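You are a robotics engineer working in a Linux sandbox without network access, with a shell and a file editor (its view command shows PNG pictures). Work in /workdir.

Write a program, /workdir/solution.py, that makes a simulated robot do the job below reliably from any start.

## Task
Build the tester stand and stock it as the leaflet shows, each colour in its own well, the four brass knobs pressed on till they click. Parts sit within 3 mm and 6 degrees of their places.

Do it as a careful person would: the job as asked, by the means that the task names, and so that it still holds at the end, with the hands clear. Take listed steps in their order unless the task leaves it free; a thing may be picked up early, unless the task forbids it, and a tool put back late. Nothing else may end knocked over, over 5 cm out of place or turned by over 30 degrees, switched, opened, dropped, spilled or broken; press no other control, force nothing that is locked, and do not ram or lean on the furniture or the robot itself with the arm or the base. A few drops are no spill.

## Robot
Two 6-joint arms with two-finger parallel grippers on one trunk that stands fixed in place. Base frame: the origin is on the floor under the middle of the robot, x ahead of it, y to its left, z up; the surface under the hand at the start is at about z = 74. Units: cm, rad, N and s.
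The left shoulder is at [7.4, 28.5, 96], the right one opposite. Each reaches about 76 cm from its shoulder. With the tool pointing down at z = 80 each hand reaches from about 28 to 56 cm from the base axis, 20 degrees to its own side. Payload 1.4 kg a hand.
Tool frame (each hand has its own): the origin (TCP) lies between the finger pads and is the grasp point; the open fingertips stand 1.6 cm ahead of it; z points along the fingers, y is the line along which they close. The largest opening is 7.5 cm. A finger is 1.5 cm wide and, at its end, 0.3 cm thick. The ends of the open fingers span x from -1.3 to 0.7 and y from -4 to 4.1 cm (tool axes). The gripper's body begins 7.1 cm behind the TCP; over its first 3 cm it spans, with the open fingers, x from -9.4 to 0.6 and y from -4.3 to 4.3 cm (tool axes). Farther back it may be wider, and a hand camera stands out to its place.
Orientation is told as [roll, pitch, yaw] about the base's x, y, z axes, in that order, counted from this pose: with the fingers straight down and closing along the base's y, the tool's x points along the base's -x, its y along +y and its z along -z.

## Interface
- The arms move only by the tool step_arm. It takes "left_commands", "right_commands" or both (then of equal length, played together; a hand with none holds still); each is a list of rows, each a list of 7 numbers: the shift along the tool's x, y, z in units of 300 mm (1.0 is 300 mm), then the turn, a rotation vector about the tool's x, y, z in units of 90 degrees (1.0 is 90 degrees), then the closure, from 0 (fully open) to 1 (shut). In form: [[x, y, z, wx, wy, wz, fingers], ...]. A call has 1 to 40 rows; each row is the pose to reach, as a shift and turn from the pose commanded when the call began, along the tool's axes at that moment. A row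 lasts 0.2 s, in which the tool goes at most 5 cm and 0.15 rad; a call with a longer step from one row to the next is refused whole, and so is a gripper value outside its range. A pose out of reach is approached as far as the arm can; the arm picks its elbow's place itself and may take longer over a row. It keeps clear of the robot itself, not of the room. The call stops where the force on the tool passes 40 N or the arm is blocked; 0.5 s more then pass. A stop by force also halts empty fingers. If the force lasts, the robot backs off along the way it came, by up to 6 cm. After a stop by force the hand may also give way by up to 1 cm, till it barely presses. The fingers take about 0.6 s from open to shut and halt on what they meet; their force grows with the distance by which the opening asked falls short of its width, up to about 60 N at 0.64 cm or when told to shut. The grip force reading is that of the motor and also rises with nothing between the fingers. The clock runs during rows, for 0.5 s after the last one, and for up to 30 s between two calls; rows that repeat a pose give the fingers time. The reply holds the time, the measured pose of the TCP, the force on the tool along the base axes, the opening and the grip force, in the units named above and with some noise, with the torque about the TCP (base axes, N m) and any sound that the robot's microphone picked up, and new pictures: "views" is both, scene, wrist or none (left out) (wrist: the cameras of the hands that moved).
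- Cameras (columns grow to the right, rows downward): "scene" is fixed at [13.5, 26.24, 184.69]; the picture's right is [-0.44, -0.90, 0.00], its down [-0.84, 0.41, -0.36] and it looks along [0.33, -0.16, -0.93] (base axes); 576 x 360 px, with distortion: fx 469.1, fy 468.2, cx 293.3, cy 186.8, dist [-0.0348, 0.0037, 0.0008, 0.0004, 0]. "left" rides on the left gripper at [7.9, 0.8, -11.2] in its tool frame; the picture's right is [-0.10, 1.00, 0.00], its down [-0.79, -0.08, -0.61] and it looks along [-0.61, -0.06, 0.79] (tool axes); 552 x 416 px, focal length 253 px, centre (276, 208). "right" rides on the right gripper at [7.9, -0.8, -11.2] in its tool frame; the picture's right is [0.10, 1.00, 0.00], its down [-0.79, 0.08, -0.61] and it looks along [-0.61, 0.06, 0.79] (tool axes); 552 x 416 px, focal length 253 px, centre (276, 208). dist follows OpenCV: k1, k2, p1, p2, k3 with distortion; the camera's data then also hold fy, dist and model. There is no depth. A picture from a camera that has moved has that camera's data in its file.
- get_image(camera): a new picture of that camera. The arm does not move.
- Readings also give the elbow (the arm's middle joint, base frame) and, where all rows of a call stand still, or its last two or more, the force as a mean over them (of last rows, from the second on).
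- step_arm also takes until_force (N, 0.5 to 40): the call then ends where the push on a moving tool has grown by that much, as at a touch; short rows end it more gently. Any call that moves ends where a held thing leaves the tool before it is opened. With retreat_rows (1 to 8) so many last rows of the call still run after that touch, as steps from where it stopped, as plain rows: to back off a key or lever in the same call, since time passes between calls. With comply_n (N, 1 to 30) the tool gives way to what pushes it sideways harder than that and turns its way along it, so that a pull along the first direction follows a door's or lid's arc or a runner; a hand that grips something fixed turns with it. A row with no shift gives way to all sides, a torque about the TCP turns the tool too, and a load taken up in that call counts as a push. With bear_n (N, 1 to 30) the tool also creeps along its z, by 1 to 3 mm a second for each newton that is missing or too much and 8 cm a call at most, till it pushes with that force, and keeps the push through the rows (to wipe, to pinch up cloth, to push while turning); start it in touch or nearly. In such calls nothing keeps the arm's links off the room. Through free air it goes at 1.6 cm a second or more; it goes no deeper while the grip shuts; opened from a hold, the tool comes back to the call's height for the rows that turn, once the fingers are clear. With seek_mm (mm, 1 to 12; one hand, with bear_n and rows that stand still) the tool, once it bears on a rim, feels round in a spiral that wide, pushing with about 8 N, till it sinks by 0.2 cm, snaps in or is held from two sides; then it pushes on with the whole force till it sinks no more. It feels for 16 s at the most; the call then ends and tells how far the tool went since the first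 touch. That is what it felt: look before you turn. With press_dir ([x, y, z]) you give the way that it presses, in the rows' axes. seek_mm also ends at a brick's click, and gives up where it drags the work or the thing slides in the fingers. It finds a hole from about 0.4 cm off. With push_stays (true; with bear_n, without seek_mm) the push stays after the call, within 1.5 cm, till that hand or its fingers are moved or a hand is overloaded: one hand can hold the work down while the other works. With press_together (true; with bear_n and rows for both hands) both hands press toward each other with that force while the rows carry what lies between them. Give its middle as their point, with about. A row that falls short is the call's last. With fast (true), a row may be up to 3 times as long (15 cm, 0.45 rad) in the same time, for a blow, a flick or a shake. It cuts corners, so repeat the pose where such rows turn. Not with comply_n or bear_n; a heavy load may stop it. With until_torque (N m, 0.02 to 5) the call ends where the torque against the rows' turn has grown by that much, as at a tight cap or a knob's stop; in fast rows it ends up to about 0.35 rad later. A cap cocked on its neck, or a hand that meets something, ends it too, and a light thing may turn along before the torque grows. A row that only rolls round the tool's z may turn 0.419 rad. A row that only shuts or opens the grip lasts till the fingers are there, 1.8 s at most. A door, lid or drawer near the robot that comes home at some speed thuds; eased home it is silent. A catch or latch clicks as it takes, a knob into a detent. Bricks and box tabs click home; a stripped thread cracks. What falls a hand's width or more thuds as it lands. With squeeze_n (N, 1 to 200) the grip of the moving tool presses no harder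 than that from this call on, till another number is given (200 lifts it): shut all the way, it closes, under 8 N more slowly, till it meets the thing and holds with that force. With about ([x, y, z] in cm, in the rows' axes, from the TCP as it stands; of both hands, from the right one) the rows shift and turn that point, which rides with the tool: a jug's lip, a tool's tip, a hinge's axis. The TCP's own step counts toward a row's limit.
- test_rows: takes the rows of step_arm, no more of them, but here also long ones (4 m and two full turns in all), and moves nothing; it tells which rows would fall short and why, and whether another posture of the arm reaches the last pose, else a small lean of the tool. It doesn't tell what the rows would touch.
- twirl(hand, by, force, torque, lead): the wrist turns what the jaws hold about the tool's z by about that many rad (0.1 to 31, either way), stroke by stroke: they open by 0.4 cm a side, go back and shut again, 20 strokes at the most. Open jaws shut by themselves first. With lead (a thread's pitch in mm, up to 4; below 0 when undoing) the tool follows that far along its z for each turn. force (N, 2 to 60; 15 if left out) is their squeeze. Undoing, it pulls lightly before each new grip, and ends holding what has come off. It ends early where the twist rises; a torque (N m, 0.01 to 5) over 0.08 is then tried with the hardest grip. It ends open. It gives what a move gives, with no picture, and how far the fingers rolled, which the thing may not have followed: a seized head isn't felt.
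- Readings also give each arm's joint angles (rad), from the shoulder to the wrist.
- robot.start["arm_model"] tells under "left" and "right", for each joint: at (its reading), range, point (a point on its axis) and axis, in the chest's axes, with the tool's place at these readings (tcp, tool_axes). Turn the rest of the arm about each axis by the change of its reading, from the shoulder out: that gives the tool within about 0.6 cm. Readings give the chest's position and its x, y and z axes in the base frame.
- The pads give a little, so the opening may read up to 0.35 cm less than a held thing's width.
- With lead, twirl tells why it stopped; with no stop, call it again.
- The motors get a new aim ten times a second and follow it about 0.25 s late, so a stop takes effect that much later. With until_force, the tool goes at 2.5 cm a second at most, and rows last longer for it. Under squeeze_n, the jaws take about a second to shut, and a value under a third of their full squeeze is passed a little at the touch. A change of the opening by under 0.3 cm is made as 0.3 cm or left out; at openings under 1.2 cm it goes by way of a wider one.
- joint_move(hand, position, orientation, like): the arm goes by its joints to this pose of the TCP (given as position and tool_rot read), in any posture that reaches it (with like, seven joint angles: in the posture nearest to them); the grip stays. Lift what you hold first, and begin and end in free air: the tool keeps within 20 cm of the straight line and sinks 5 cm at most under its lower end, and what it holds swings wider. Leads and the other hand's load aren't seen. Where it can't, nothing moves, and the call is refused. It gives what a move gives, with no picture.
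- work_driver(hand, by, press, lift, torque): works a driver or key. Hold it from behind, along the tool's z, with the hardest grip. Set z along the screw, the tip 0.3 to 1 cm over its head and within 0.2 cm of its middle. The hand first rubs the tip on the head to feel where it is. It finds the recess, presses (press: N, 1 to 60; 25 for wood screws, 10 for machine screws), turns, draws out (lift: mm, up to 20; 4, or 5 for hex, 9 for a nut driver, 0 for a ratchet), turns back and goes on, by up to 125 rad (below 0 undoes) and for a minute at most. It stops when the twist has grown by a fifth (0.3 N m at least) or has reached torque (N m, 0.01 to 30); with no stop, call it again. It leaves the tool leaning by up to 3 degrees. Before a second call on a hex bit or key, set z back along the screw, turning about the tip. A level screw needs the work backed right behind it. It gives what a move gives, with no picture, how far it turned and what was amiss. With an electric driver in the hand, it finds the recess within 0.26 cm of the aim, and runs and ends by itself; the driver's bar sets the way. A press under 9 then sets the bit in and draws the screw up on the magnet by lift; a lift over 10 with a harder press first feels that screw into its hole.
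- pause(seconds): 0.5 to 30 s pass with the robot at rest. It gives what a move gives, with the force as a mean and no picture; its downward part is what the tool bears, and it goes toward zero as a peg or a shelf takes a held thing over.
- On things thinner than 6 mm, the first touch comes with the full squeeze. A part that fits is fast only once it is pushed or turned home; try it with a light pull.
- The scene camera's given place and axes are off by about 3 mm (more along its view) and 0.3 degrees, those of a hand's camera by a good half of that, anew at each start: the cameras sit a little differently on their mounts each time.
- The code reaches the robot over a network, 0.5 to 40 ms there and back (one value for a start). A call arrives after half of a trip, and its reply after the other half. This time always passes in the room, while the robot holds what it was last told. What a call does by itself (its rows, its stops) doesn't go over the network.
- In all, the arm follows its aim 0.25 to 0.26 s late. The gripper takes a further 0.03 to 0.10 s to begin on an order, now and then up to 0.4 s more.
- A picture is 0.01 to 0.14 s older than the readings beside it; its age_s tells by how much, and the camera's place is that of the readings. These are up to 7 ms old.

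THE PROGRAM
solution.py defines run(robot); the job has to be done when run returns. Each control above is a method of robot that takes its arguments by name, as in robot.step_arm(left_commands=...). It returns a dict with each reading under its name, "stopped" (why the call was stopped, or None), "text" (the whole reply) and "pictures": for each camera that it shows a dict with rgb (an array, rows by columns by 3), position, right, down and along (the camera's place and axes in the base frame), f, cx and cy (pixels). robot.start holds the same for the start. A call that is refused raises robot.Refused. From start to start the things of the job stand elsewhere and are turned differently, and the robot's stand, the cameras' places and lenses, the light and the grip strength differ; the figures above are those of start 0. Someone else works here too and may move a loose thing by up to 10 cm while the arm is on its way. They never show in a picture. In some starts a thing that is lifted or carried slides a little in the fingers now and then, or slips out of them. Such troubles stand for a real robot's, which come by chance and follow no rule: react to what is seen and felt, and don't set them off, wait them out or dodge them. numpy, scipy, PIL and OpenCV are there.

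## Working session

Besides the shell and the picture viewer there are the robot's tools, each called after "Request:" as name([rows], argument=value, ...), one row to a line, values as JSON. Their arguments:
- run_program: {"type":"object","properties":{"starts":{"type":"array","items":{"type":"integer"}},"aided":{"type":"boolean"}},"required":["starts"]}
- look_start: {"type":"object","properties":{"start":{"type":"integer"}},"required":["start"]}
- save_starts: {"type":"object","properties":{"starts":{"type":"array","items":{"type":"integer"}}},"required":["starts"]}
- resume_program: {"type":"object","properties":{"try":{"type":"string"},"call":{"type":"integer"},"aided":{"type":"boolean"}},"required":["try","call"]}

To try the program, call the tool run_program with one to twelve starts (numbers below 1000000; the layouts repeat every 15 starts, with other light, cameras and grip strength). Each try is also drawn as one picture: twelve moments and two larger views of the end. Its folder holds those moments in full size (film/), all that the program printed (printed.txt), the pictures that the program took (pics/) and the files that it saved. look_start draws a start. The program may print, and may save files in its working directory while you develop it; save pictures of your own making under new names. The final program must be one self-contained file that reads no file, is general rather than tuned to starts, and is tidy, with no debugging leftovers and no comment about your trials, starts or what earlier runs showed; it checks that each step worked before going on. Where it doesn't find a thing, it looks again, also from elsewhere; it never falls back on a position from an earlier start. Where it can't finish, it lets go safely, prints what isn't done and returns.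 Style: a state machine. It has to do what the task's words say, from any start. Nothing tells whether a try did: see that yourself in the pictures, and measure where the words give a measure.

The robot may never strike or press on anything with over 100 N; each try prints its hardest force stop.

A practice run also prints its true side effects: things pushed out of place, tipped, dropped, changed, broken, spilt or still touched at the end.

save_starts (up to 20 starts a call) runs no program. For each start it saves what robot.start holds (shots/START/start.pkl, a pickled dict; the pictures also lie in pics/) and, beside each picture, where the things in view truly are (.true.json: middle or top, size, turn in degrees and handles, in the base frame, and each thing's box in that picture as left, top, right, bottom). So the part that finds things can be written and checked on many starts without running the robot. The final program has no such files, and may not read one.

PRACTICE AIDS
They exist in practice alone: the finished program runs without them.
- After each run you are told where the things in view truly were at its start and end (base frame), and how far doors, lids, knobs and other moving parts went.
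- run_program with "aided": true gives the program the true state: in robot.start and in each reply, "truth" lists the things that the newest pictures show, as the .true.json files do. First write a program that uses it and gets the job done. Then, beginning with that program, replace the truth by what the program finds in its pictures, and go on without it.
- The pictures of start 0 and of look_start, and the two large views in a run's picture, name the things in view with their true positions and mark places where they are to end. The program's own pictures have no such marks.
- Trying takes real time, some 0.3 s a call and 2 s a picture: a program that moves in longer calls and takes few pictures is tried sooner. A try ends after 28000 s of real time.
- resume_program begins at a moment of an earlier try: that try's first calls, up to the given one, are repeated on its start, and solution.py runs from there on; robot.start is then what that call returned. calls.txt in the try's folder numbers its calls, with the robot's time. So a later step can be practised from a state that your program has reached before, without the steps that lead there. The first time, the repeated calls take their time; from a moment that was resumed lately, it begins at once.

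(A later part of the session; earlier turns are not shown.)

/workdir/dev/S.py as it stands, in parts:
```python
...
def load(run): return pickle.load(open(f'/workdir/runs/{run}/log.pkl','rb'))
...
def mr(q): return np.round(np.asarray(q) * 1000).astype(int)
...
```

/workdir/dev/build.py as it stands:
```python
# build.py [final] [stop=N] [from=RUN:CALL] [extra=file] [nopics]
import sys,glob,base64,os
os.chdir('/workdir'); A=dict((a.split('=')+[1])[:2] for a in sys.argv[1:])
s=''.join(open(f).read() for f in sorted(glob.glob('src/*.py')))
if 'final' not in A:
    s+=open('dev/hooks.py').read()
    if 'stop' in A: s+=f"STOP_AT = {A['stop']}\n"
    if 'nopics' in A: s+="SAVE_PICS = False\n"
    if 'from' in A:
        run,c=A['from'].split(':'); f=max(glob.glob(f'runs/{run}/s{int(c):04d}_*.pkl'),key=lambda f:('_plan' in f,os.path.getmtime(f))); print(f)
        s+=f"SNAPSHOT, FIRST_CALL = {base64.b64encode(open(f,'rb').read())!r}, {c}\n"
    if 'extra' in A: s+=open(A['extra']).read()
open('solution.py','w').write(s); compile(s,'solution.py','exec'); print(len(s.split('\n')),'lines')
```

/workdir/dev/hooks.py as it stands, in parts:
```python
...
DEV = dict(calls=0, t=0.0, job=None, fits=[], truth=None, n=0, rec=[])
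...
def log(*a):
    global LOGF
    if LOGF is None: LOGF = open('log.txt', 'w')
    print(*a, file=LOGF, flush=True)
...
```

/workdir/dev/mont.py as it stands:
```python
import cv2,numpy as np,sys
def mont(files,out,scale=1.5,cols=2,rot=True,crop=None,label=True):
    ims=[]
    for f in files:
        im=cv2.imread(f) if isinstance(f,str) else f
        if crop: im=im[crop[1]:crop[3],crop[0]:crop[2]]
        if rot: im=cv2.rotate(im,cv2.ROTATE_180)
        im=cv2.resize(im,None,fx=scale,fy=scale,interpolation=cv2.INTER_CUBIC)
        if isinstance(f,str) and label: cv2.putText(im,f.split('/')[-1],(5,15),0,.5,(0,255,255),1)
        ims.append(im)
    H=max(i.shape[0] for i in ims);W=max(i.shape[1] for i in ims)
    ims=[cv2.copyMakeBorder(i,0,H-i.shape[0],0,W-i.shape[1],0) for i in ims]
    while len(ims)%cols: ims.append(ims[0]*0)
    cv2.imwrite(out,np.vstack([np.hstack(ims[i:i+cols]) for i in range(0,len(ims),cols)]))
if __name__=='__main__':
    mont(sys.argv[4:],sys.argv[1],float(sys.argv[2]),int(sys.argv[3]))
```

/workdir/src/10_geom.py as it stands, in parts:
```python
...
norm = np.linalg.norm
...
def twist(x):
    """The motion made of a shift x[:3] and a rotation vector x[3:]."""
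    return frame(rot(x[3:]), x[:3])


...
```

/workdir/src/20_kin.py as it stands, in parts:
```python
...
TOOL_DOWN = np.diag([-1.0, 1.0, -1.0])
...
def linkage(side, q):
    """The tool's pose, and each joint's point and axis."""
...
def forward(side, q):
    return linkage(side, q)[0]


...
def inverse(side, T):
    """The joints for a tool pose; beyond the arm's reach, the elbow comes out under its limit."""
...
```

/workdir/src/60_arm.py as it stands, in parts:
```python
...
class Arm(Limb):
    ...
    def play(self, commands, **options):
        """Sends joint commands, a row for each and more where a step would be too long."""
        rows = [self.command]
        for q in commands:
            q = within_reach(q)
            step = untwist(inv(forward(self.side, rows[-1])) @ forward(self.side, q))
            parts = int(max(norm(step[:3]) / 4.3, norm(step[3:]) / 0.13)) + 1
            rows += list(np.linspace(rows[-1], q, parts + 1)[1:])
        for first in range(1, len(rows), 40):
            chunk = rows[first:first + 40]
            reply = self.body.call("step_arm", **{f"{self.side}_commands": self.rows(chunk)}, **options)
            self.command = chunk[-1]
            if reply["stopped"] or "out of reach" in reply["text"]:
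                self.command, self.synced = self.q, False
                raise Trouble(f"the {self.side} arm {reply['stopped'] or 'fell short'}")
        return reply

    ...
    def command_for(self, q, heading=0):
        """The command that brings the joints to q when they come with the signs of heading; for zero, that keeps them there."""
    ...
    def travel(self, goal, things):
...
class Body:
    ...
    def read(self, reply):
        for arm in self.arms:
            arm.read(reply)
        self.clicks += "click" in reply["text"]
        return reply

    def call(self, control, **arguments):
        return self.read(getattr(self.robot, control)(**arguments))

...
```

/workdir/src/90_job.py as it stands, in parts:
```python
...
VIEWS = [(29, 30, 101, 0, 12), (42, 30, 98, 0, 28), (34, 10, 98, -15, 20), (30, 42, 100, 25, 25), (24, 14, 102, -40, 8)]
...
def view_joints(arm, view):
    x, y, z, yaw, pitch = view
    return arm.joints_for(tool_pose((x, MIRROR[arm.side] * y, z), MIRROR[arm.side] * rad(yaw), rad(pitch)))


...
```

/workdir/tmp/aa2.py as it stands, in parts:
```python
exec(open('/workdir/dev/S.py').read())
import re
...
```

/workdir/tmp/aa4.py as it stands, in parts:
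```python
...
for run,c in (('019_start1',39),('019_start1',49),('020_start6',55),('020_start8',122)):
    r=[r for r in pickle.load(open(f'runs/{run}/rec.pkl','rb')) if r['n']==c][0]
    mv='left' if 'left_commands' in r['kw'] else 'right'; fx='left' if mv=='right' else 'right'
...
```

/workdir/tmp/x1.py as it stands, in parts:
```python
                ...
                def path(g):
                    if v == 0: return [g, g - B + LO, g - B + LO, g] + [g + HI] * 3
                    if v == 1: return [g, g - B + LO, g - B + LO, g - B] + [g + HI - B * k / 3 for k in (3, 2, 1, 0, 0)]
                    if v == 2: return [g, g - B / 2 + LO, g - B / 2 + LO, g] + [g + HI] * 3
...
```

```bash
cd /workdir && cat > tmp/sc1.py <<'EOF'
exec(open('/workdir/dev/S.py').read())
run,side,a,b=sys.argv[1],sys.argv[2],int(sys.argv[3]),int(sys.argv[4])
for r in pickle.load(open(f'runs/{run}/rec.pkl','rb')):
    rows=r['kw'].get(side+'_commands')
    if not a<=r['n']<=b or not rows: continue
    T=forward(side,r['cmd'][side]); path=np.array([inverse(side,T@twist(np.array(w[:6])*np.repeat([30,np.pi/2],3))) for w in rows]); q=r['q'][side]
    W=lambda q:linkage(side,q)[1]; rr=lambda q:norm(W(q)[3]-W(q)[1])
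    print(r['n'],r['who'][:12].ljust(12),len(rows),'el %.2f'%q[2],'q-cmd',mr(q-path[-1]),'dcmd',mr(path[-1]-r['cmd'][side]),'lo',mr(path.min(0)-path[-1])[1:4],'dq',mr(q-last) if 'last' in dir() else '','rad %.1f'%((rr(q)-rr(path[-1]))*10))
    last=q
EOF
python3 tmp/sc1.py 022_start6 left 34 84
```

```text
35 travel.follo 21 el 0.76 q-cmd [  4 -21  16  -4  23   9] dcmd [-680  315 -634  617 -436 -596] lo [-355    0 -588] dq  rad -1.1
37 pictures     1 el 0.76 q-cmd [  4 -19  11  -1  22   8] dcmd [0 0 0 0 0 0] lo [0 0 0] dq [ 0  3 -5  3 -1 -1] rad -0.7
38 straight.fol 6 el 0.70 q-cmd [ -7 -13   4  25   3 -13] dcmd [ 29  72 -55 -58  18  41] lo [-54   0   0] dq [ 19  78 -61 -32  -1  20] rad -0.3
39 approach     7 el 0.71 q-cmd [ -4  12  16 -11  -6 -12] dcmd [  5 -21   4  17  15   2] lo [  0   0 -41] dq [  8   4  15 -19   6   3] rad -1.0
40 approach     7 el 0.71 q-cmd [ -4 -14   1  -7  -6  -8] dcmd [ 0 26 15 -9 -1  1] lo [-64   0 -41] dq [ 0  0  0 -6 -1  5] rad -0.0
41 approach     8 el 0.71 q-cmd [ -7  -9   1  11  -9 -15] dcmd [  2  -4   0 -12   6  -5] lo [-64   0   0] dq [  0   1   0   6   2 -12] rad -0.1
42 approach     8 el 0.71 q-cmd [ -4 -10   3  -2  -7 -13] dcmd [-2 -2  0 11 -5  6] lo [-64   0 -41] dq [ 1 -3  2 -2 -3  8] rad -0.2
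43 approach     7 el 0.72 q-cmd [ -4  18   7 -11  -8 -16] dcmd [ -1 -26   2  -4   0   1] lo [  0   0 -41] dq [ -1   3   6 -14  -1  -2] rad -0.4
44 approach     7 el 0.73 q-cmd [ -4  -3  10  -2  -6 -11] dcmd [ -1  21   6 -17  -3   3] lo [-64   0   0] dq [-1  0  9 -7  0  8] rad -0.6
45 approach     8 el 0.75 q-cmd [ -6 -23  22  -8 -10 -15] dcmd [ 1 -8  9 -7  1 -2] lo [-64  -4   0] dq [ -1 -28  21 -13  -3  -7] rad -1.4
46 pictures     1 el 0.75 q-cmd [ -6 -25  26  -9  -9 -13] dcmd [0 0 0 0 0 0] lo [0 0 0] dq [ 0 -1  3 -2  1  2] rad -1.6
47 approach     7 el 0.74 q-cmd [ -5  14 -11  13 -12 -14] dcmd [ -1 -38  25 -11   1  -3] lo [  0   0 -41] dq [  0   0 -12  12  -1  -4] rad 0.7
48 approach     7 el 0.75 q-cmd [ -5 -16  14 -14  -7 -10] dcmd [  0  40 -12   1   1   0] lo [-64   0 -41] dq [  0  10  13 -26   6   4] rad -0.9
49 approach     7 el 0.76 q-cmd [ -5  11   9   0  -6 -13] dcmd [  0 -29  13  -3  -1  -1] lo [  0   0 -41] dq [ 1 -2  8 11  1 -4] rad -0.6
50 approach     7 el 0.77 q-cmd [ -5 -12   7 -14 -11 -14] dcmd [ 0 20  8 -8 -1  0] lo [-64   0 -41] dq [  0  -3   6 -22  -6  -1] rad -0.5
51 approach     8 el 0.79 q-cmd [ -4 -27  19 -20  -3  -6] dcmd [ 0 -4  6 -1  2  1] lo [-64  -3 -41] dq [  1 -20  18  -6   9   9] rad -1.3
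52 approach     9 el 0.72 q-cmd [ -4 -19  -4  -3  -7 -13] dcmd [ -1  34 -48  50  -4  -3] lo [-64 -32 -45] dq [  0  42 -71  67  -7  -9] rad 0.2
53 approach     7 el 0.74 q-cmd [ -4   3  32 -26 -11 -13] dcmd [  0 -28  -8  -9   1   1] lo [  0   0 -41] dq [  0  -6  29 -32  -4   1] rad -2.0
54 approach     7 el 0.75 q-cmd [ -6 -10   9  -4 -13  -9] dcmd [  0  11  29 -14   3   1] lo [-64   0 -41] dq [-2 -2  6  8  1  5] rad -0.6
55 approach     8 el 0.73 q-cmd [ -1  -9 -20  14   4   0] dcmd [ -6  -5   6 -10 -15  -9] lo [-64  -3 -41] dq [  0  -4 -24   7   2   0] rad 1.3
56 approach     7 el 0.72 q-cmd [ -6   7  -3  12 -11 -12] dcmd [  6 -24 -24   9  16   8] lo [  0   0 -41] dq [ 1 -8 -7  7  2 -3] rad 0.2
57 pictures     1 el 0.72 q-cmd [ -6   6  -3  13  -9 -11] dcmd [0 0 0 0 0 0] lo [0 0 0] dq [ 1 -1  0  1  3  0] rad 0.2
58 approach     7 el 0.74 q-cmd [ -6 -23  20  -6  -8 -10] dcmd [ 0 34 -6 -6  1 -1] lo [-64   0 -41] dq [  0   6  16 -24   2   0] rad -1.2
59 approach     7 el 0.74 q-cmd [ -7  10   9   8 -10 -10] dcmd [  2 -34  16 -19   3  -2] lo [0 0 0] dq [ 1 -2  5 -6  1 -2] rad -0.5
60 pictures     1 el 0.74 q-cmd [ -7  11   6   9 -10 -11] dcmd [0 0 0 0 0 0] lo [0 0 0] dq [ 0  1 -2  2 -1 -1] rad -0.4
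61 sink.follow  2 el 0.73 q-cmd [ -4 -22  -3  11   1  -4] dcmd [ -5  44   3  -4 -13 -11] lo [-10   0   0] dq [-2 11 -7 -2 -1 -4] rad 0.2
62 sink.bear    2 el 0.75 q-cmd [-2 -8 -7  4 -6 -3] dcmd [ -2 -16  23  13  10  -1] lo [  0 -11  -7] dq [ 0 -2 18  5  3  0] rad 0.5
63 sink.bear    2 el 0.75 q-cmd [ -2 -27 -28  24  -9  -5] dcmd [  0  30  16 -32   2   0] lo [-15  -8   0] dq [  0  12  -4 -11  -1  -2] rad 1.9
64 sink.bear    2 el 0.77 q-cmd [ -2   1 -10   5  -9 -11] dcmd [  0 -23   7 -12  -1  10] lo [ 0 -4  0] dq [  0   5  25 -31  -1   4] rad 0.7
65 sink.bear    2 el 0.78 q-cmd [ -1  -3 -23  17  -8  -2] dcmd [  0   8  18 -25  -1  -8] lo [-4 -9  0] dq [  1   4   6 -12   0   1] rad 1.6
66 sink.bear    2 el 0.78 q-cmd [  0  -6 -28  25  -6   0] dcmd [  0   4   7 -10   0   0] lo [-2 -3  0] dq [ 0  0  1 -3  2  2] rad 2.0
67 let_go.rest  1 el 0.78 q-cmd [ 0  0 -1 16 -2  1] dcmd [  1 -13 -29  16  -6   0] lo [0 0 0] dq [ 2 -7 -2  8 -2  1] rad 0.0
68 let_go.rest  3 el 0.77 q-cmd [-1  7 -5 10  0  2] dcmd [ 2 -7 -2  8 -2  1] lo [0 0 0] dq [ 0  0 -6  1  1  2] rad 0.3
69 straight.fol 8 el 0.79 q-cmd [  5  30  25 -18  12   9] dcmd [ -30 -121   -6  111  -25  -36] lo [  0   0 -83] dq [-23 -98  24  83 -12 -29] rad -1.8
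70 pictures     1 el 0.79 q-cmd [  5  29  26 -18  12   9] dcmd [0 0 0 0 0 0] lo [0 0 0] dq [0 0 0 0 0 0] rad -1.8
71 travel.follo 28 el 0.78 q-cmd [  0  36 -14   9   3  -1] dcmd [801 -54  28  34 543 654] lo [-186 -176 -146] dq [796 -48 -12  61 534 644] rad 1.0
72 pictures     1 el 0.78 q-cmd [  0  36 -15   9   3  -1] dcmd [0 0 0 0 0 0] lo [0 0 0] dq [0 0 0 0 0 0] rad 1.0
73 straight.fol 8 el 0.67 q-cmd [ -5 -22  32 -21  -8 -11] dcmd [  19  215 -162    3   25   30] lo [-135    0  -29] dq [  14  157 -115  -28   13   20] rad -1.7
74 approach     9 el 0.65 q-cmd [ -7  -9 -10  -4 -10  -7] dcmd [ 3  3 25  0  3  2] lo [-65 -32 -41] dq [  2  15 -17  18   1   7] rad 0.5
75 approach     9 el 0.64 q-cmd [ -2  13 -20 -14  -1   0] dcmd [ -5  -6   4  -3 -10  -8] lo [-65 -32 -41] dq [  0  16  -7 -13  -1  -1] rad 1.1
76 approach     9 el 0.63 q-cmd [ -1  10 -38  12  -1   1] dcmd [ 0 -7  4  3 -1 -1] lo [-65 -32 -41] dq [  1  -9 -14  29  -1   0] rad 2.0
77 approach     9 el 0.68 q-cmd [ -2 -18   5  -3   0   2] dcmd [ 1 -6  5 -7 -1  0] lo [-65 -32 -41] dq [  0 -34  49 -22   0   1] rad -0.3
78 approach     7 el 0.70 q-cmd [ -2  18  22 -15  -3   0] dcmd [  0 -37   8 -17   0   1] lo [  0   0 -41] dq [  0  -1  24 -29  -2  -1] rad -1.3
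79 approach     8 el 0.68 q-cmd [ -2 -21   8 -15   2   2] dcmd [  0  42 -13  23  -2  -1] lo [-65 -32 -41] dq [  0   3 -27  23   2   0] rad -0.4
80 pictures     1 el 0.68 q-cmd [ -2 -22  10 -17   2   2] dcmd [0 0 0 0 0 0] lo [0 0 0] dq [ 0 -1  2 -1  0  0] rad -0.5
81 approach     9 el 0.64 q-cmd [ -5 -27  22 -14 -13 -15] dcmd [  2  30 -50  15  16   7] lo [-65 -32 -40] dq [ -1  25 -38  18   2 -10] rad -1.1
82 approach     7 el 0.66 q-cmd [ -5  10  30 -22 -14 -15] dcmd [ -1 -36  12 -21  -2   3] lo [  0   0 -40] dq [ -1   1  20 -29  -3   4] rad -1.6
83 approach     8 el 0.65 q-cmd [ -1 -30  41 -28   0  -1] dcmd [ -4  40 -16  26 -12 -13] lo [-65 -32 -40] dq [ 0  1 -5 21  2  2] rad -2.1
84 approach     9 el 0.65 q-cmd [ -2 -32  48 -38  -3  -3] dcmd [ 0  4 -7  6  2  2] lo [-65 -32 -40] dq [-1  1 -1 -5 -2 -1] rad -2.4
```

```bash
cd /workdir && ls tmp/*.py; cat tmp/x1.py tmp/x2.py tmp/x3.py 2>/dev/null | head -70
```

```text
tmp/aa1.py
tmp/aa2.py
tmp/aa3.py
tmp/aa4.py
tmp/aa5.py
tmp/b.py
tmp/cal1.py
tmp/cal2.py
tmp/cal3.py
tmp/cal4.py
tmp/cal5.py
tmp/col.py
tmp/common.py
tmp/dry.py
tmp/dry2.py
tmp/e_touch.py
tmp/err1.py
tmp/err2.py
tmp/find1.py
tmp/gr.py
tmp/j1.py
tmp/j2.py
tmp/j3.py
tmp/k.py
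tmp/k2.py
tmp/lay.py
tmp/lf.py
tmp/lf2.py
tmp/m1.py
tmp/m2.py
tmp/m3.py
tmp/m4.py
tmp/m5.py
tmp/m6.py
tmp/m7.py
tmp/m8.py
tmp/mask.py
tmp/plan1.py
tmp/plan2.py
tmp/r1.py
tmp/reach.py
tmp/rec1.py
tmp/rec2.py
tmp/sc1.py
tmp/stiff.py
tmp/t.py
tmp/t2.py
tmp/top.py
tmp/tri.py
tmp/v1.py
tmp/v2.py
tmp/v3.py
tmp/world.py
tmp/x1.py
tmp/x1a.py
tmp/x1b.py
tmp/x2.py
tmp/x2a.py
tmp/x3.py
tmp/x3a.py
tmp/x3b.py
tmp/x4.py
tmp/x5.py
tmp/x5a.py
tmp/x7.py
def run(robot):
    belief = Belief(); body = Body(robot, belief); rng = np.random.default_rng(1); out = []
    def both(cs):
        r = robot.step_arm(**{a.side + '_commands': a.rows(c) for a, c in zip(body.arms, cs)}); body.read(r)
        for a, c in zip(body.arms, cs): a.command = c[-1]
        return r
    for a in body.arms: a.travel(view_joints(a, VIEWS[0]), [])
    LO, HI = Arm.LEADS
    B = np.array([8, 10, 10, 20, 20, 20]) / 1000
    for view in [(42, 16, 93, 0, 25), (56, 22, 94, 0, 45), (36, 30, 93, 0, 15)]:
        for a in body.arms: a.travel(view_joints(a, view), [])
        home = [a.q for a in body.arms]
        for rep in range(6):
            for v in range(5):
                goals = [h + rng.uniform(-1, 1, 6) * B * 0.4 for h in home]
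                def path(g):
                    if v == 0: return [g, g - B + LO, g - B + LO, g] + [g + HI] * 3
                    if v == 1: return [g, g - B + LO, g - B + LO, g - B] + [g + HI - B * k / 3 for k in (3, 2, 1, 0, 0)]
                    if v == 2: return [g, g - B / 2 + LO, g - B / 2 + LO, g] + [g + HI] * 3
                    if v == 3: return [g, g - 1.5 * B + LO, g - 1.5 * B + LO, g - B / 2] + [g + HI] * 2 + [g + (HI + LO) / 2]
                    if v == 4: return [g + (HI + LO) / 2 + (HI - LO) / 2 * k * np.array([1, 1, -1, 1, 1, 1]) for k in (-1.5, 1.5, -1.4, 1.4, -1.2, 1.2, -1, 1, 0)]
                q0 = [a.q for a in body.arms]
                try: both([path(g) for g in goals])
                except robot.Refused: continue
                q1 = [a.q for a in body.arms]
                both([[a.command] for a in body.arms]); q2 = [a.q for a in body.arms]
                out.append((view, v, goals, q0, q1, q2))
    pickle.dump(out, open('x1.pkl', 'wb'))
def run(robot):
    belief = Belief(); body = Body(robot, belief); rng = np.random.default_rng(1); out = []
    def both(cs):
        r = robot.step_arm(**{a.side + '_commands': a.rows(c) for a, c in zip(body.arms, cs)}); body.read(r)
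        for a, c in zip(body.arms, cs): a.command = c[-1]
        return r
    for a in body.arms: a.travel(view_joints(a, VIEWS[0]), [])
    LO, HI = Arm.LEADS
    B = np.array([8, 10, 10, 20, 20, 20]) / 1000
    for view in [(44, 16, 93, 0, 25)]:
        for a in body.arms: a.travel(view_joints(a, view), [])
        home = [a.q for a in body.arms]
        for rep in range(12):
            both([[g, g - B + LO, g - B + LO, g - B] + [g + HI - B * k / 3 for k in (3, 2, 1, 0, 0)] for g in home])
            out.append(('same', home, [a.command for a in body.arms], [a.q for a in body.arms]))
        for rep in range(12):
            both([[g, g - B + LO, g - B + LO, g - B] + [g + HI - B * k / 3 for k in (3, 2, 1, 0, 0)] + [g + (HI + LO) / 2] for g in home])
            out.append(('same_c', home, [a.command for a in body.arms], [a.q for a in body.arms]))
        for j in range(5):
            both([[a.q + (HI + LO) / 2] for a in body.arms]); home = [a.q for a in body.arms]
            e = np.eye(6)[j] * (0.001 if j < 3 else 0.002)
            top = 36 if j == 1 else 26
            for k in list(range(top - 20, top)) + list(range(0, -top, -2)):
                both([[g + (HI + LO) / 2 + k * e] for g in home])
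                out.append((j, home, [a.command for a in body.arms], [a.q for a in body.arms]))
    pickle.dump(out, open('x2.pkl', 'wb'))
def run(robot):
    belief = Belief(); body = Body(robot, belief); rng = np.random.default_rng(2); out = []
    def both(cs):
        r = robot.step_arm(**{a.side + '_commands': a.rows(c) for a, c in zip(body.arms, cs)}); body.read(r)
        for a, c in zip(body.arms, cs): a.command = c[-1]
        return r
    for a in body.arms: a.travel(view_joints(a, VIEWS[0]), [])
    LO, HI = Arm.LEADS
    B = np.array([8, 12, 12, 20, 20, 20]) / 1000
    while len(out) < 30:
        x = rng.uniform(26, 72); view = (x, rng.uniform(16, 40) if x < 54 else rng.uniform(36, 48), 93, rng.uniform(-10, 40), rng.uniform(-15, 70))
        G = [view_joints(a, view) for a in body.arms]
        if joint_room(G[0]) < 0.1 or body.left.clearance(G[0][None], [], cap=50)[0] < 14: continue
        n = int(max(sweep(a, a.q, g) for a, g in zip(body.arms, G)) / 2.5) + 2
        if n > 39: continue
        both([list(np.linspace(a.command, g, n + 1)[1:]) for a, g in zip(body.arms, G)])
```

```bash
cd /workdir && ls runs/*/x2.pkl runs/*/x3.pkl; cat > tmp/sc2.py <<'EOF'
exec(open('/workdir/dev/S.py').read())
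f=sorted(glob.glob('runs/*/x2.pkl'))[0]; O=pickle.load(open(f,'rb'))
for o in O[:24]:
    print(str(o[0]).ljust(7),*[f"{mr(o[3][k]-o[1][k])} {((forward(s,o[3][k])-forward(s,o[1][k]))[:3,3]*10).round(1)}".ljust(48) for k,s in enumerate(('left','right'))])
for j in (0,2):
  print(j,[mr(o[3][0]-o[1][0])[j].item() for o in O if o[0]==j])
  print(j,[mr(o[2][0]-o[1][0])[j].item() for o in O if o[0]==j])
EOF
python3 tmp/sc2.py
```

```text
runs/014_start6/x2.pkl
runs/015_start3/x3.pkl
runs/015_start6/x3.pkl
runs/015_start8/x3.pkl
same    [-2 -1  6  5 -4 -3] [-2.6  0.8 -1.7]             [ 1 -2  2  2 -3 -1] [-1.1  0.4 -0.1]            
same    [ 0 -5  9  1  2  2] [-2.5  0.9 -0.9]             [ 0 -2  0  6 -4  0] [-1.5  0.   0.3]            
same    [-1 -1  8  6  0  1] [-3.5  1.2 -2.5]             [-1  0 11  1 -3 -1] [-3.1 -1.  -3.4]            
same    [ 2 -2  4  6  4  1] [-2.3  1.  -0.8]             [ 0 -3  1  4 -1  3] [-1.1  0.   0.7]            
same    [ 2 -3  7  1  4  4] [-2.1  1.1 -1.4]             [ 1 -3  8  0 -1  3] [-2.1 -0.3 -1.4]            
same    [ 2  0  3  1 -1  3] [-0.7  1.3 -0.8]             [ 0 -2  4  2 -3  2] [-1.7 -0.2 -0.6]            
same    [ 0 -1  5 -1 -4  1] [-1.   1.2 -1.2]             [-2 -2  0  8 -6 -2] [-1.9 -0.7  0.2]            
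same    [-2 -1  3  2  0  2] [-1.3 -0.2 -0.4]             [-1 -5  7  5 -2  1] [-2.8 -1.  -0.3]            
same    [ 0 -3  9  4  1  1] [-3.2  1.3 -2.1]             [-1  0  4  1 -6  1] [-1.4 -0.  -1.4]            
same    [-2 -2  5 -1  0  2] [-1.5 -0.2 -1. ]             [ 1 -3  3  2 -2  5] [-1.4  0.2 -0.1]            
same    [ 0  0  2 11 -1  0] [-3.   1.1 -1.2]             [ 1  1 -1  5 -6 -2] [-1.4  0.6 -0.5]            
same    [-1 -2 11 -5 -1 -2] [-1.7  0.3 -2.3]             [ 0 -6  6  1 -4  4] [-1.7  0.2  0.5]            
same_c  [-2  0  8  5 -6 -3] [-3.1  1.4 -2.7]             [-2 -5  6 -3 -5  2] [-0.9 -0.3  0.3]            
same_c  [-2 -2  4 -1 -4  0] [-0.9  0.3 -0.4]             [-1  1 -5  4 -6 -1] [0.3 0.7 0.8]               
same_c  [-2 -2  5  0 -5 -1] [-1.1  0.3 -0.4]             [-1  2  0 -2 -6 -1] [ 0.1  0.6 -0.6]            
same_c  [ 1  1 -5  8 -3  3] [-0.3  1.2  0.7]             [-1 -5  9 -6 -6  0] [-1.   0.1 -0.4]            
same_c  [ 0  1 -5  5 -5 -2] [0.3 0.6 0.7]                [ 1 -5  7  2 -4  3] [-2.5  0.3 -0.3]            
same_c  [-1  1 -2  7 -7 -1] [-0.8  0.9 -0.1]             [ 2  3 -2  6 -4  3] [-1.6  1.1 -1.2]            
same_c  [ 1 -7  1  0 -2  2] [0.2 0.8 2.4]                [ 2 -4  4  3 -2  2] [-1.8  0.5  0.2]            
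same_c  [-1  0 -1  5 -5  0] [-0.7  0.5 -0. ]             [ 0 -6 11 -1 -6  1] [-2.7  0.1 -0.8]            
same_c  [-3 -2 -1 10 -4 -1] [-2.   0.3  0.5]             [-2  3  7  9 -5 -1] [-3.8 -1.5 -3.7]            
same_c  [-4 -2  7  2 -4 -2] [-2.5  0.1 -1.5]             [ 1 -2  7 -2 -6  3] [-1.7  1.  -1.1]            
same_c  [-3 -2 -3  3 -8 -3] [0.  0.  1.5]                [-3  1  4  1 -8 -3] [-1.4 -0.3 -1.6]            
same_c  [-4  2 -5  5 -5 -4] [-0.2 -0.9  0.6]             [-3  0  4 -3 -5  1] [-0.2 -0.7 -1.3]            
0 [3, 3, 3, 3, 6, 6, 9, 9, 10, 13, 14, 14, 14, 15, 15, 16, 17, 22, 22, 23, 10, 8, 6, 3, -2, -3, -6, -7, -8, -10, -15, -17, -19]
0 [6, 7, 8, 9, 10, 11, 12, 13, 14, 15, 16, 17, 18, 19, 20, 21, 22, 23, 24, 25, 0, -2, -4, -6, -8, -10, -12, -14, -16, -18, -20, -22, -24]
2 [4, 7, 7, 16, 15, 15, 15, 16, 16, 15, 21, 18, 21, 21, 25, 26, 26, 25, 26, 26, 27, 27, 25, 15, 15, 17, 15, 15, 16, 8, 6, 4, 4]
2 [5, 6, 7, 8, 9, 10, 11, 12, 13, 14, 15, 16, 17, 18, 19, 20, 21, 22, 23, 24, -1, -3, -5, -7, -9, -11, -13, -15, -17, -19, -21, -23, -25]
```

```bash
cd /workdir && cat > tmp/x6.py <<'EOF'
def PREPARE(job):
    body = job.body; out = []; R = body.robot; DEV['quiet'] = True
    def jm(a, c):
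        T = forward(a.side, c); ang = Rotation.from_matrix(T[:3, :3] @ TOOL_DOWN).as_euler("xyz"); t = DEV['t']
        r = body.call("joint_move", hand=a.side, position=T[:3, 3].tolist(), orientation=ang.tolist()); a.command = c
        return r
    a = body.left; a.travel(view_joints(a, VIEWS[0]), [])
    for view in [(44, 16, 93, 0, 25), (66, 38, 93, 0, 30)]:
        a.travel(view_joints(a, view), []); g = a.q.copy(); log('view', g)
        lo, hi = a.command_for(g - 1.5 * a.RUN_UP, -np.ones(6)), a.command_for(g, np.ones(6))
        def rep(tag, f, n=10):
            for _ in range(n):
                t = DEV['t']; r = f()
                log(tag, f"{DEV['t'] - t:.1f}", mr(a.q - g), ((forward(a.side, a.q) - forward(a.side, g))[:3, 3] * 10).round(1), r['left_joint angles'] if 'left_joint angles' in r else '')
        rep('jm', lambda: (jm(a, lo), jm(a, hi))[1])
        rep('st', lambda: (a.play([lo] * 2), a.play([a.command_for(g - s * a.RUN_UP, np.ones(6)) for s in (1, .5, 0, 0, 0)]))[1])
        rep('sj', lambda: (a.play([lo] * 2), jm(a, hi))[1])
    log(jm(a, hi)['text'])
    raise Stop
EOF
python3 dev/build.py extra=tmp/x6.py nopics
```

```text
1974 lines
```

Request:
run_program(starts=[1], aided=true)

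```text
start 1: the program ran to its end; ended at 137 s after 125 calls; force stops 0; side effects: none; picture: runs/023_start1/film.png
truly, at the start (base frame, cm): tester stand base middle [49.9, -9.6, 75.2], turned -90.0 degrees; stepped side panel middle [62.5, 21.3, 80.2], turned -102.0 degrees; stepped side panel middle [61.4, 15.9, 80.2], turned -102.0 degrees; plain shelf middle [33.6, 26.1, 74.7], turned -63.0 degrees; slotted shelf middle [49.3, 24.5, 74.7], turned -86.0 degrees; name board middle [63.1, 31.6, 80.6], turned -102.0 degrees; pink tester middle [47.2, -36.9, 78.1], turned 98.0 degrees; purple tester middle [36.3, -21.9, 78.1], turned -87.0 degrees; red tester middle [49.5, -45.6, 78.1], turned 176.0 degrees; green tester middle [32.5, -34.5, 78.1], turned 31.0 degrees; orange tester middle [34.0, -28.7, 78.1], turned 46.0 degrees; blue tester middle [27.1, -23.9, 78.1], turned -60.0 degrees; blotter holder middle [61.9, -33.2, 78.8], turned -100.0 degrees; blotter holder middle [61.2, -37.6, 78.8], turned -100.0 degrees; blotter holder middle [60.4, -42.0, 78.8], turned -100.0 degrees; blotter holder middle [59.6, -46.5, 78.8], turned -100.0 degrees
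truly, at the end (base frame, cm): tester stand base middle [49.9, -9.6, 75.2], turned -90.0 degrees; stepped side panel middle [62.5, 21.3, 80.2], turned -102.0 degrees; stepped side panel middle [61.4, 15.9, 80.2], turned -102.0 degrees; plain shelf middle [33.6, 26.1, 74.7], turned -63.0 degrees; slotted shelf middle [49.3, 24.5, 74.7], turned -86.0 degrees; name board middle [63.1, 31.6, 80.6], turned -102.0 degrees; pink tester middle [47.2, -36.9, 78.1], turned 98.0 degrees; purple tester middle [36.3, -21.9, 78.1], turned -87.0 degrees; red tester middle [49.5, -45.6, 78.1], turned 176.0 degrees; green tester middle [32.5, -34.5, 78.1], turned 31.0 degrees; orange tester middle [34.0, -28.7, 78.1], turned 46.0 degrees; blue tester middle [27.1, -23.9, 78.1], turned -60.0 degrees; blotter holder middle [61.9, -33.2, 78.8], turned -100.0 degrees; blotter holder middle [61.2, -37.6, 78.8], turned -100.0 degrees; blotter holder middle [60.4, -42.0, 78.8], turned -100.0 degrees; blotter holder middle [59.6, -46.5, 78.8], turned -100.0 degrees
stopped for development
```

```bash
cd /workdir && cut -c1-130 runs/023_start1/log.txt | head -70
```

```text
view [-0.38  0.31  1.69  0.75 -0.16 -0.35]
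jm 1.4 [ 0 -1  3 -9 -1 -3] [ 1.3 -0.5  0.1] [0.377, 0.307, 0.0, 1.689, 0.744, 1.728, 0.353]
jm 1.6 [-1 -2  4 -7  0 -3] [ 0.5 -0.6  0.1] [0.379, 0.304, 0.0, 1.693, 0.744, 1.728, 0.353]
jm 1.4 [-3  1 -6 -4 -4 -2] [ 2.  -1.6  1.6] [0.38, 0.309, 0.0, 1.681, 0.749, 1.731, 0.354]
jm 1.5 [ 0 -4  3 -8 -1 -1] [ 1.2 -0.2  1.2] [0.377, 0.304, 0.0, 1.689, 0.744, 1.728, 0.351]
jm 1.5 [-2  2 -5 -4 -2 -1] [ 2.  -1.3  1. ] [0.379, 0.309, 0.0, 1.682, 0.749, 1.73, 0.351]
jm 1.5 [ 0  2 -3 -4  1  0] [ 1.7 -0.9  0.5] [0.377, 0.309, 0.0, 1.684, 0.747, 1.726, 0.351]
jm 1.5 [  0  -4   5 -13   2  -1] [ 1.6 -1.   1. ] [0.377, 0.304, 0.0, 1.691, 0.74, 1.726, 0.351]
jm 1.5 [ 1  1  1 -6  1 -1] [ 1.2 -0.3 -0.2] [0.375, 0.309, 0.0, 1.686, 0.747, 1.726, 0.353]
jm 1.5 [  0  -5   6 -13   2  -1] [ 1.5 -0.8  0.9] [0.377, 0.304, 0.0, 1.691, 0.74, 1.726, 0.351]
jm 1.5 [ 0 -2  0 -8  2  2] [ 1.8 -1.1  1.2] [0.377, 0.305, 0.0, 1.688, 0.744, 1.726, 0.349]
st 2.8 [1 2 2 0 5 4] [-0.6  0.2 -1.3] [0.375, 0.309, 0.0, 1.689, 0.75, 1.721, 0.346]
st 2.6 [-3  1 -2  1 -1  1] [-0.1 -0.8  0.1] [0.38, 0.307, 0.0, 1.686, 0.752, 1.73, 0.349]
st 2.8 [-1 -3  5 -2  0 -2] [-1.  -0.1 -0.2] [0.377, 0.304, 0.0, 1.691, 0.749, 1.726, 0.351]
st 2.6 [-3 -1  5 -4 -2  5] [-0.7 -0.3 -1. ] [0.379, 0.309, 0.0, 1.689, 0.749, 1.728, 0.346]
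st 2.7 [ 2  1  5 -7  5  6] [ 0.3  0.  -1.3] [0.375, 0.307, 0.0, 1.693, 0.744, 1.723, 0.346]
st 2.6 [-2  4  3 -3 -1  3] [-0.4 -0.3 -2.1] [0.379, 0.311, 0.0, 1.689, 0.75, 1.728, 0.347]
st 2.7 [ 1  1  4 -7  1  2] [ 0.6  0.1 -1. ] [0.375, 0.307, 0.0, 1.691, 0.745, 1.726, 0.349]
st 2.6 [ 0 -2  1  3 -1  5] [-0.9  0.7  0.1] [0.377, 0.305, 0.0, 1.689, 0.752, 1.728, 0.346]
st 2.6 [ 2 -1  4 -2  4  1] [-0.4  0.4 -0.8] [0.375, 0.305, 0.0, 1.693, 0.747, 1.724, 0.349]
st 2.7 [-1 -4  8 -4  2  3] [-1.2 -0.1 -0.5] [0.379, 0.302, 0.0, 1.696, 0.747, 1.726, 0.347]
sj 1.9 [ 1 -4  1 -6  4  0] [ 1.2 -0.5  1.4] [0.375, 0.305, 0.0, 1.686, 0.745, 1.724, 0.351]
sj 1.8 [-1  0 -4 -5 -3 -4] [ 2.  -1.   1.5] [0.377, 0.307, 0.0, 1.684, 0.747, 1.73, 0.354]
sj 1.9 [ 0 -1  0 -8  0 -3] [ 1.9 -0.8  1.1] [0.377, 0.305, 0.0, 1.688, 0.744, 1.728, 0.353]
sj 2.0 [-1  0  2 -5  0 -3] [ 0.7 -0.7  0. ] [0.377, 0.307, 0.0, 1.688, 0.747, 1.726, 0.353]
sj 1.9 [-2 -1 -1 -7 -5  0] [ 1.6 -0.9  0.9] [0.379, 0.307, 0.0, 1.684, 0.745, 1.731, 0.351]
sj 1.8 [ 0  1 -2 -4  0  2] [ 1.4 -0.4  0.5] [0.377, 0.307, 0.0, 1.686, 0.745, 1.728, 0.349]
sj 1.9 [-1 -1  4 -8 -1 -3] [ 0.7 -0.8 -0.3] [0.379, 0.305, 0.0, 1.693, 0.742, 1.728, 0.354]
sj 1.9 [-3  0 -2 -7 -4 -3] [ 1.7 -1.6  0.9] [0.38, 0.307, 0.0, 1.684, 0.745, 1.731, 0.353]
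sj 1.8 [-1 -3  1 -8 -1 -4] [ 1.5 -0.9  1. ] [0.379, 0.305, 0.0, 1.688, 0.744, 1.728, 0.354]
sj 1.9 [  0  -3   5 -10  -2  -2] [ 1.2 -0.4  0.5] [0.377, 0.304, 0.0, 1.693, 0.742, 1.728, 0.351]
view [0.15 1.15 0.35 1.15 0.07 0.13]
jm 1.6 [-3  3 28 10 -6 -2] [ -7.   -1.6 -11.3] [-0.143, 1.159, 0.0, 0.377, 1.161, 1.504, -0.124]
jm 1.5 [ -2  -4  32 -10  -5  -1] [-2.5 -0.8 -6.8] [-0.143, 1.157, 0.0, 0.37, 1.147, 1.503, -0.126]
jm 1.5 [-3 16 -8  5 -7 -3] [-0.7 -0.8 -6.9] [-0.143, 1.169, 0.0, 0.347, 1.152, 1.504, -0.124]
jm 1.5 [ -2  12 -16   7  -2  -2] [ 0.4 -1.  -2. ] [-0.143, 1.154, 0.0, 0.36, 1.143, 1.501, -0.126]
jm 1.5 [ -4  20 -11  11  -7  -1] [-1.6 -1.7 -8.3] [-0.141, 1.171, 0.0, 0.344, 1.157, 1.504, -0.126]
jm 1.6 [-3 14 -5  8 -6 -1] [-1.8 -1.  -6.9] [-0.143, 1.159, 0.0, 0.367, 1.147, 1.503, -0.126]
jm 1.5 [ -2  -6  25 -10  -2  -2] [-1.2 -0.8 -3.8] [-0.145, 1.15, 0.0, 0.374, 1.141, 1.501, -0.124]
jm 1.5 [ -2  15 -28  12  -3   0] [ 0.8 -0.7 -0.6] [-0.143, 1.166, 0.0, 0.332, 1.157, 1.503, -0.126]
jm 1.5 [-2 10  2  6 -4 -2] [-2.1 -1.1 -6.5] [-0.143, 1.162, 0.0, 0.358, 1.154, 1.503, -0.126]
jm 1.5 [ -1 -11  40 -23  -4   0] [-0.5  0.1 -4.5] [-0.145, 1.136, 0.0, 0.407, 1.119, 1.503, -0.126]
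st 2.9 [  0  -6  39 -10  -1   1] [-3.7 -0.5 -8. ] [-0.145, 1.154, 0.0, 0.38, 1.147, 1.499, -0.127]
st 2.8 [  0  -9  74 -21   0   5] [ -6.9  -0.9 -16.7] [-0.147, 1.152, 0.0, 0.412, 1.136, 1.497, -0.131]
st 2.9 [  1 -11  74 -19  -1   1] [ -7.3  -0.4 -15.7] [-0.147, 1.143, 0.0, 0.428, 1.131, 1.499, -0.127]
st 2.8 [  2  44 -50  41   2   3] [ -4.1   0.2 -11.8] [-0.147, 1.18, 0.0, 0.337, 1.171, 1.497, -0.129]
st 2.9 [ -1  -4  58 -19  -1   2] [ -4.8  -1.  -14.7] [-0.145, 1.154, 0.0, 0.401, 1.136, 1.499, -0.129]
st 2.8 [ 2 16 22  5  4  3] [ -5.7  -0.1 -16. ] [-0.148, 1.173, 0.0, 0.368, 1.157, 1.494, -0.129]
st 2.9 [ 2  1 33 -3  2  2] [ -4.7   0.1 -10.5] [-0.147, 1.159, 0.0, 0.377, 1.152, 1.496, -0.129]
st 2.8 [ 0  7 17  4 -3  0] [-4.2 -0.2 -9.8] [-0.145, 1.159, 0.0, 0.377, 1.15, 1.501, -0.127]
st 2.8 [-1 -2 60 -7 -1  3] [ -8.1  -1.3 -17.3] [-0.145, 1.152, 0.0, 0.414, 1.141, 1.499, -0.129]
st 2.9 [  3  -6  29 -13   5   1] [-1.4  0.6 -4.6] [-0.148, 1.15, 0.0, 0.375, 1.141, 1.494, -0.127]
sj 1.9 [ -1  25 -24  17  -3   0] [-1.5 -0.5 -7.4] [-0.145, 1.18, 0.0, 0.325, 1.169, 1.501, -0.127]
sj 1.9 [-2  5 -1  3 -3 -1] [-0.8 -0.9 -2.9] [-0.143, 1.154, 0.0, 0.361, 1.147, 1.501, -0.126]
sj 2.0 [ -2 -22  62 -29  -3  -1] [-2.  -1.1 -5. ] [-0.143, 1.134, 0.0, 0.407, 1.124, 1.501, -0.126]
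sj 1.9 [-2 -1 13 -8 -2 -1] [-0.  -0.8 -2.9] [-0.143, 1.148, 0.0, 0.375, 1.136, 1.501, -0.126]
sj 2.3 [ -1 -16  53 -22  -4  -3] [-2.5 -0.6 -6.1] [-0.145, 1.131, 0.0, 0.419, 1.121, 1.503, -0.124]
sj 1.9 [ -3 -10  29 -14  -4   0] [-0.8 -1.1 -2.7] [-0.141, 1.138, 0.0, 0.394, 1.127, 1.504, -0.126]
sj 1.9 [ -2 -21  58 -23  -2  -3] [-2.8 -1.4 -4.8] [-0.145, 1.141, 0.0, 0.393, 1.136, 1.499, -0.126]
sj 1.9 [ -1 -19  32 -25  -1  -2] [ 1.8 -0.5  2.4] [-0.145, 1.141, 0.0, 0.372, 1.131, 1.499, -0.126]
sj 1.8 [-3 -1 30 -5 -4 -1] [-3.5 -1.3 -8.2] [-0.143, 1.145, 0.0, 0.398, 1.134, 1.503, -0.126]
sj 1.9 [ -2 -17  27 -22  -5  -1] [1.8 0.1 2.8] [-0.143, 1.143, 0.0, 0.367, 1.134, 1.504, -0.126]
time_s: 136.9
left_position: [63.04, 37.65, 90.88]
left_tool_rot: [-0.002, -0.491, -0.001]
left_contact_force: [0.0, 0.3, 2.8]
left_wrist_torque: [0.05, -0.08, 0.07]
left_width: 7.52
left_gripper_force: 0.1
left_joint angles: [-0.143, 1.147, 0.0, 0.37, 1.14, 1.501, -0.129]
```

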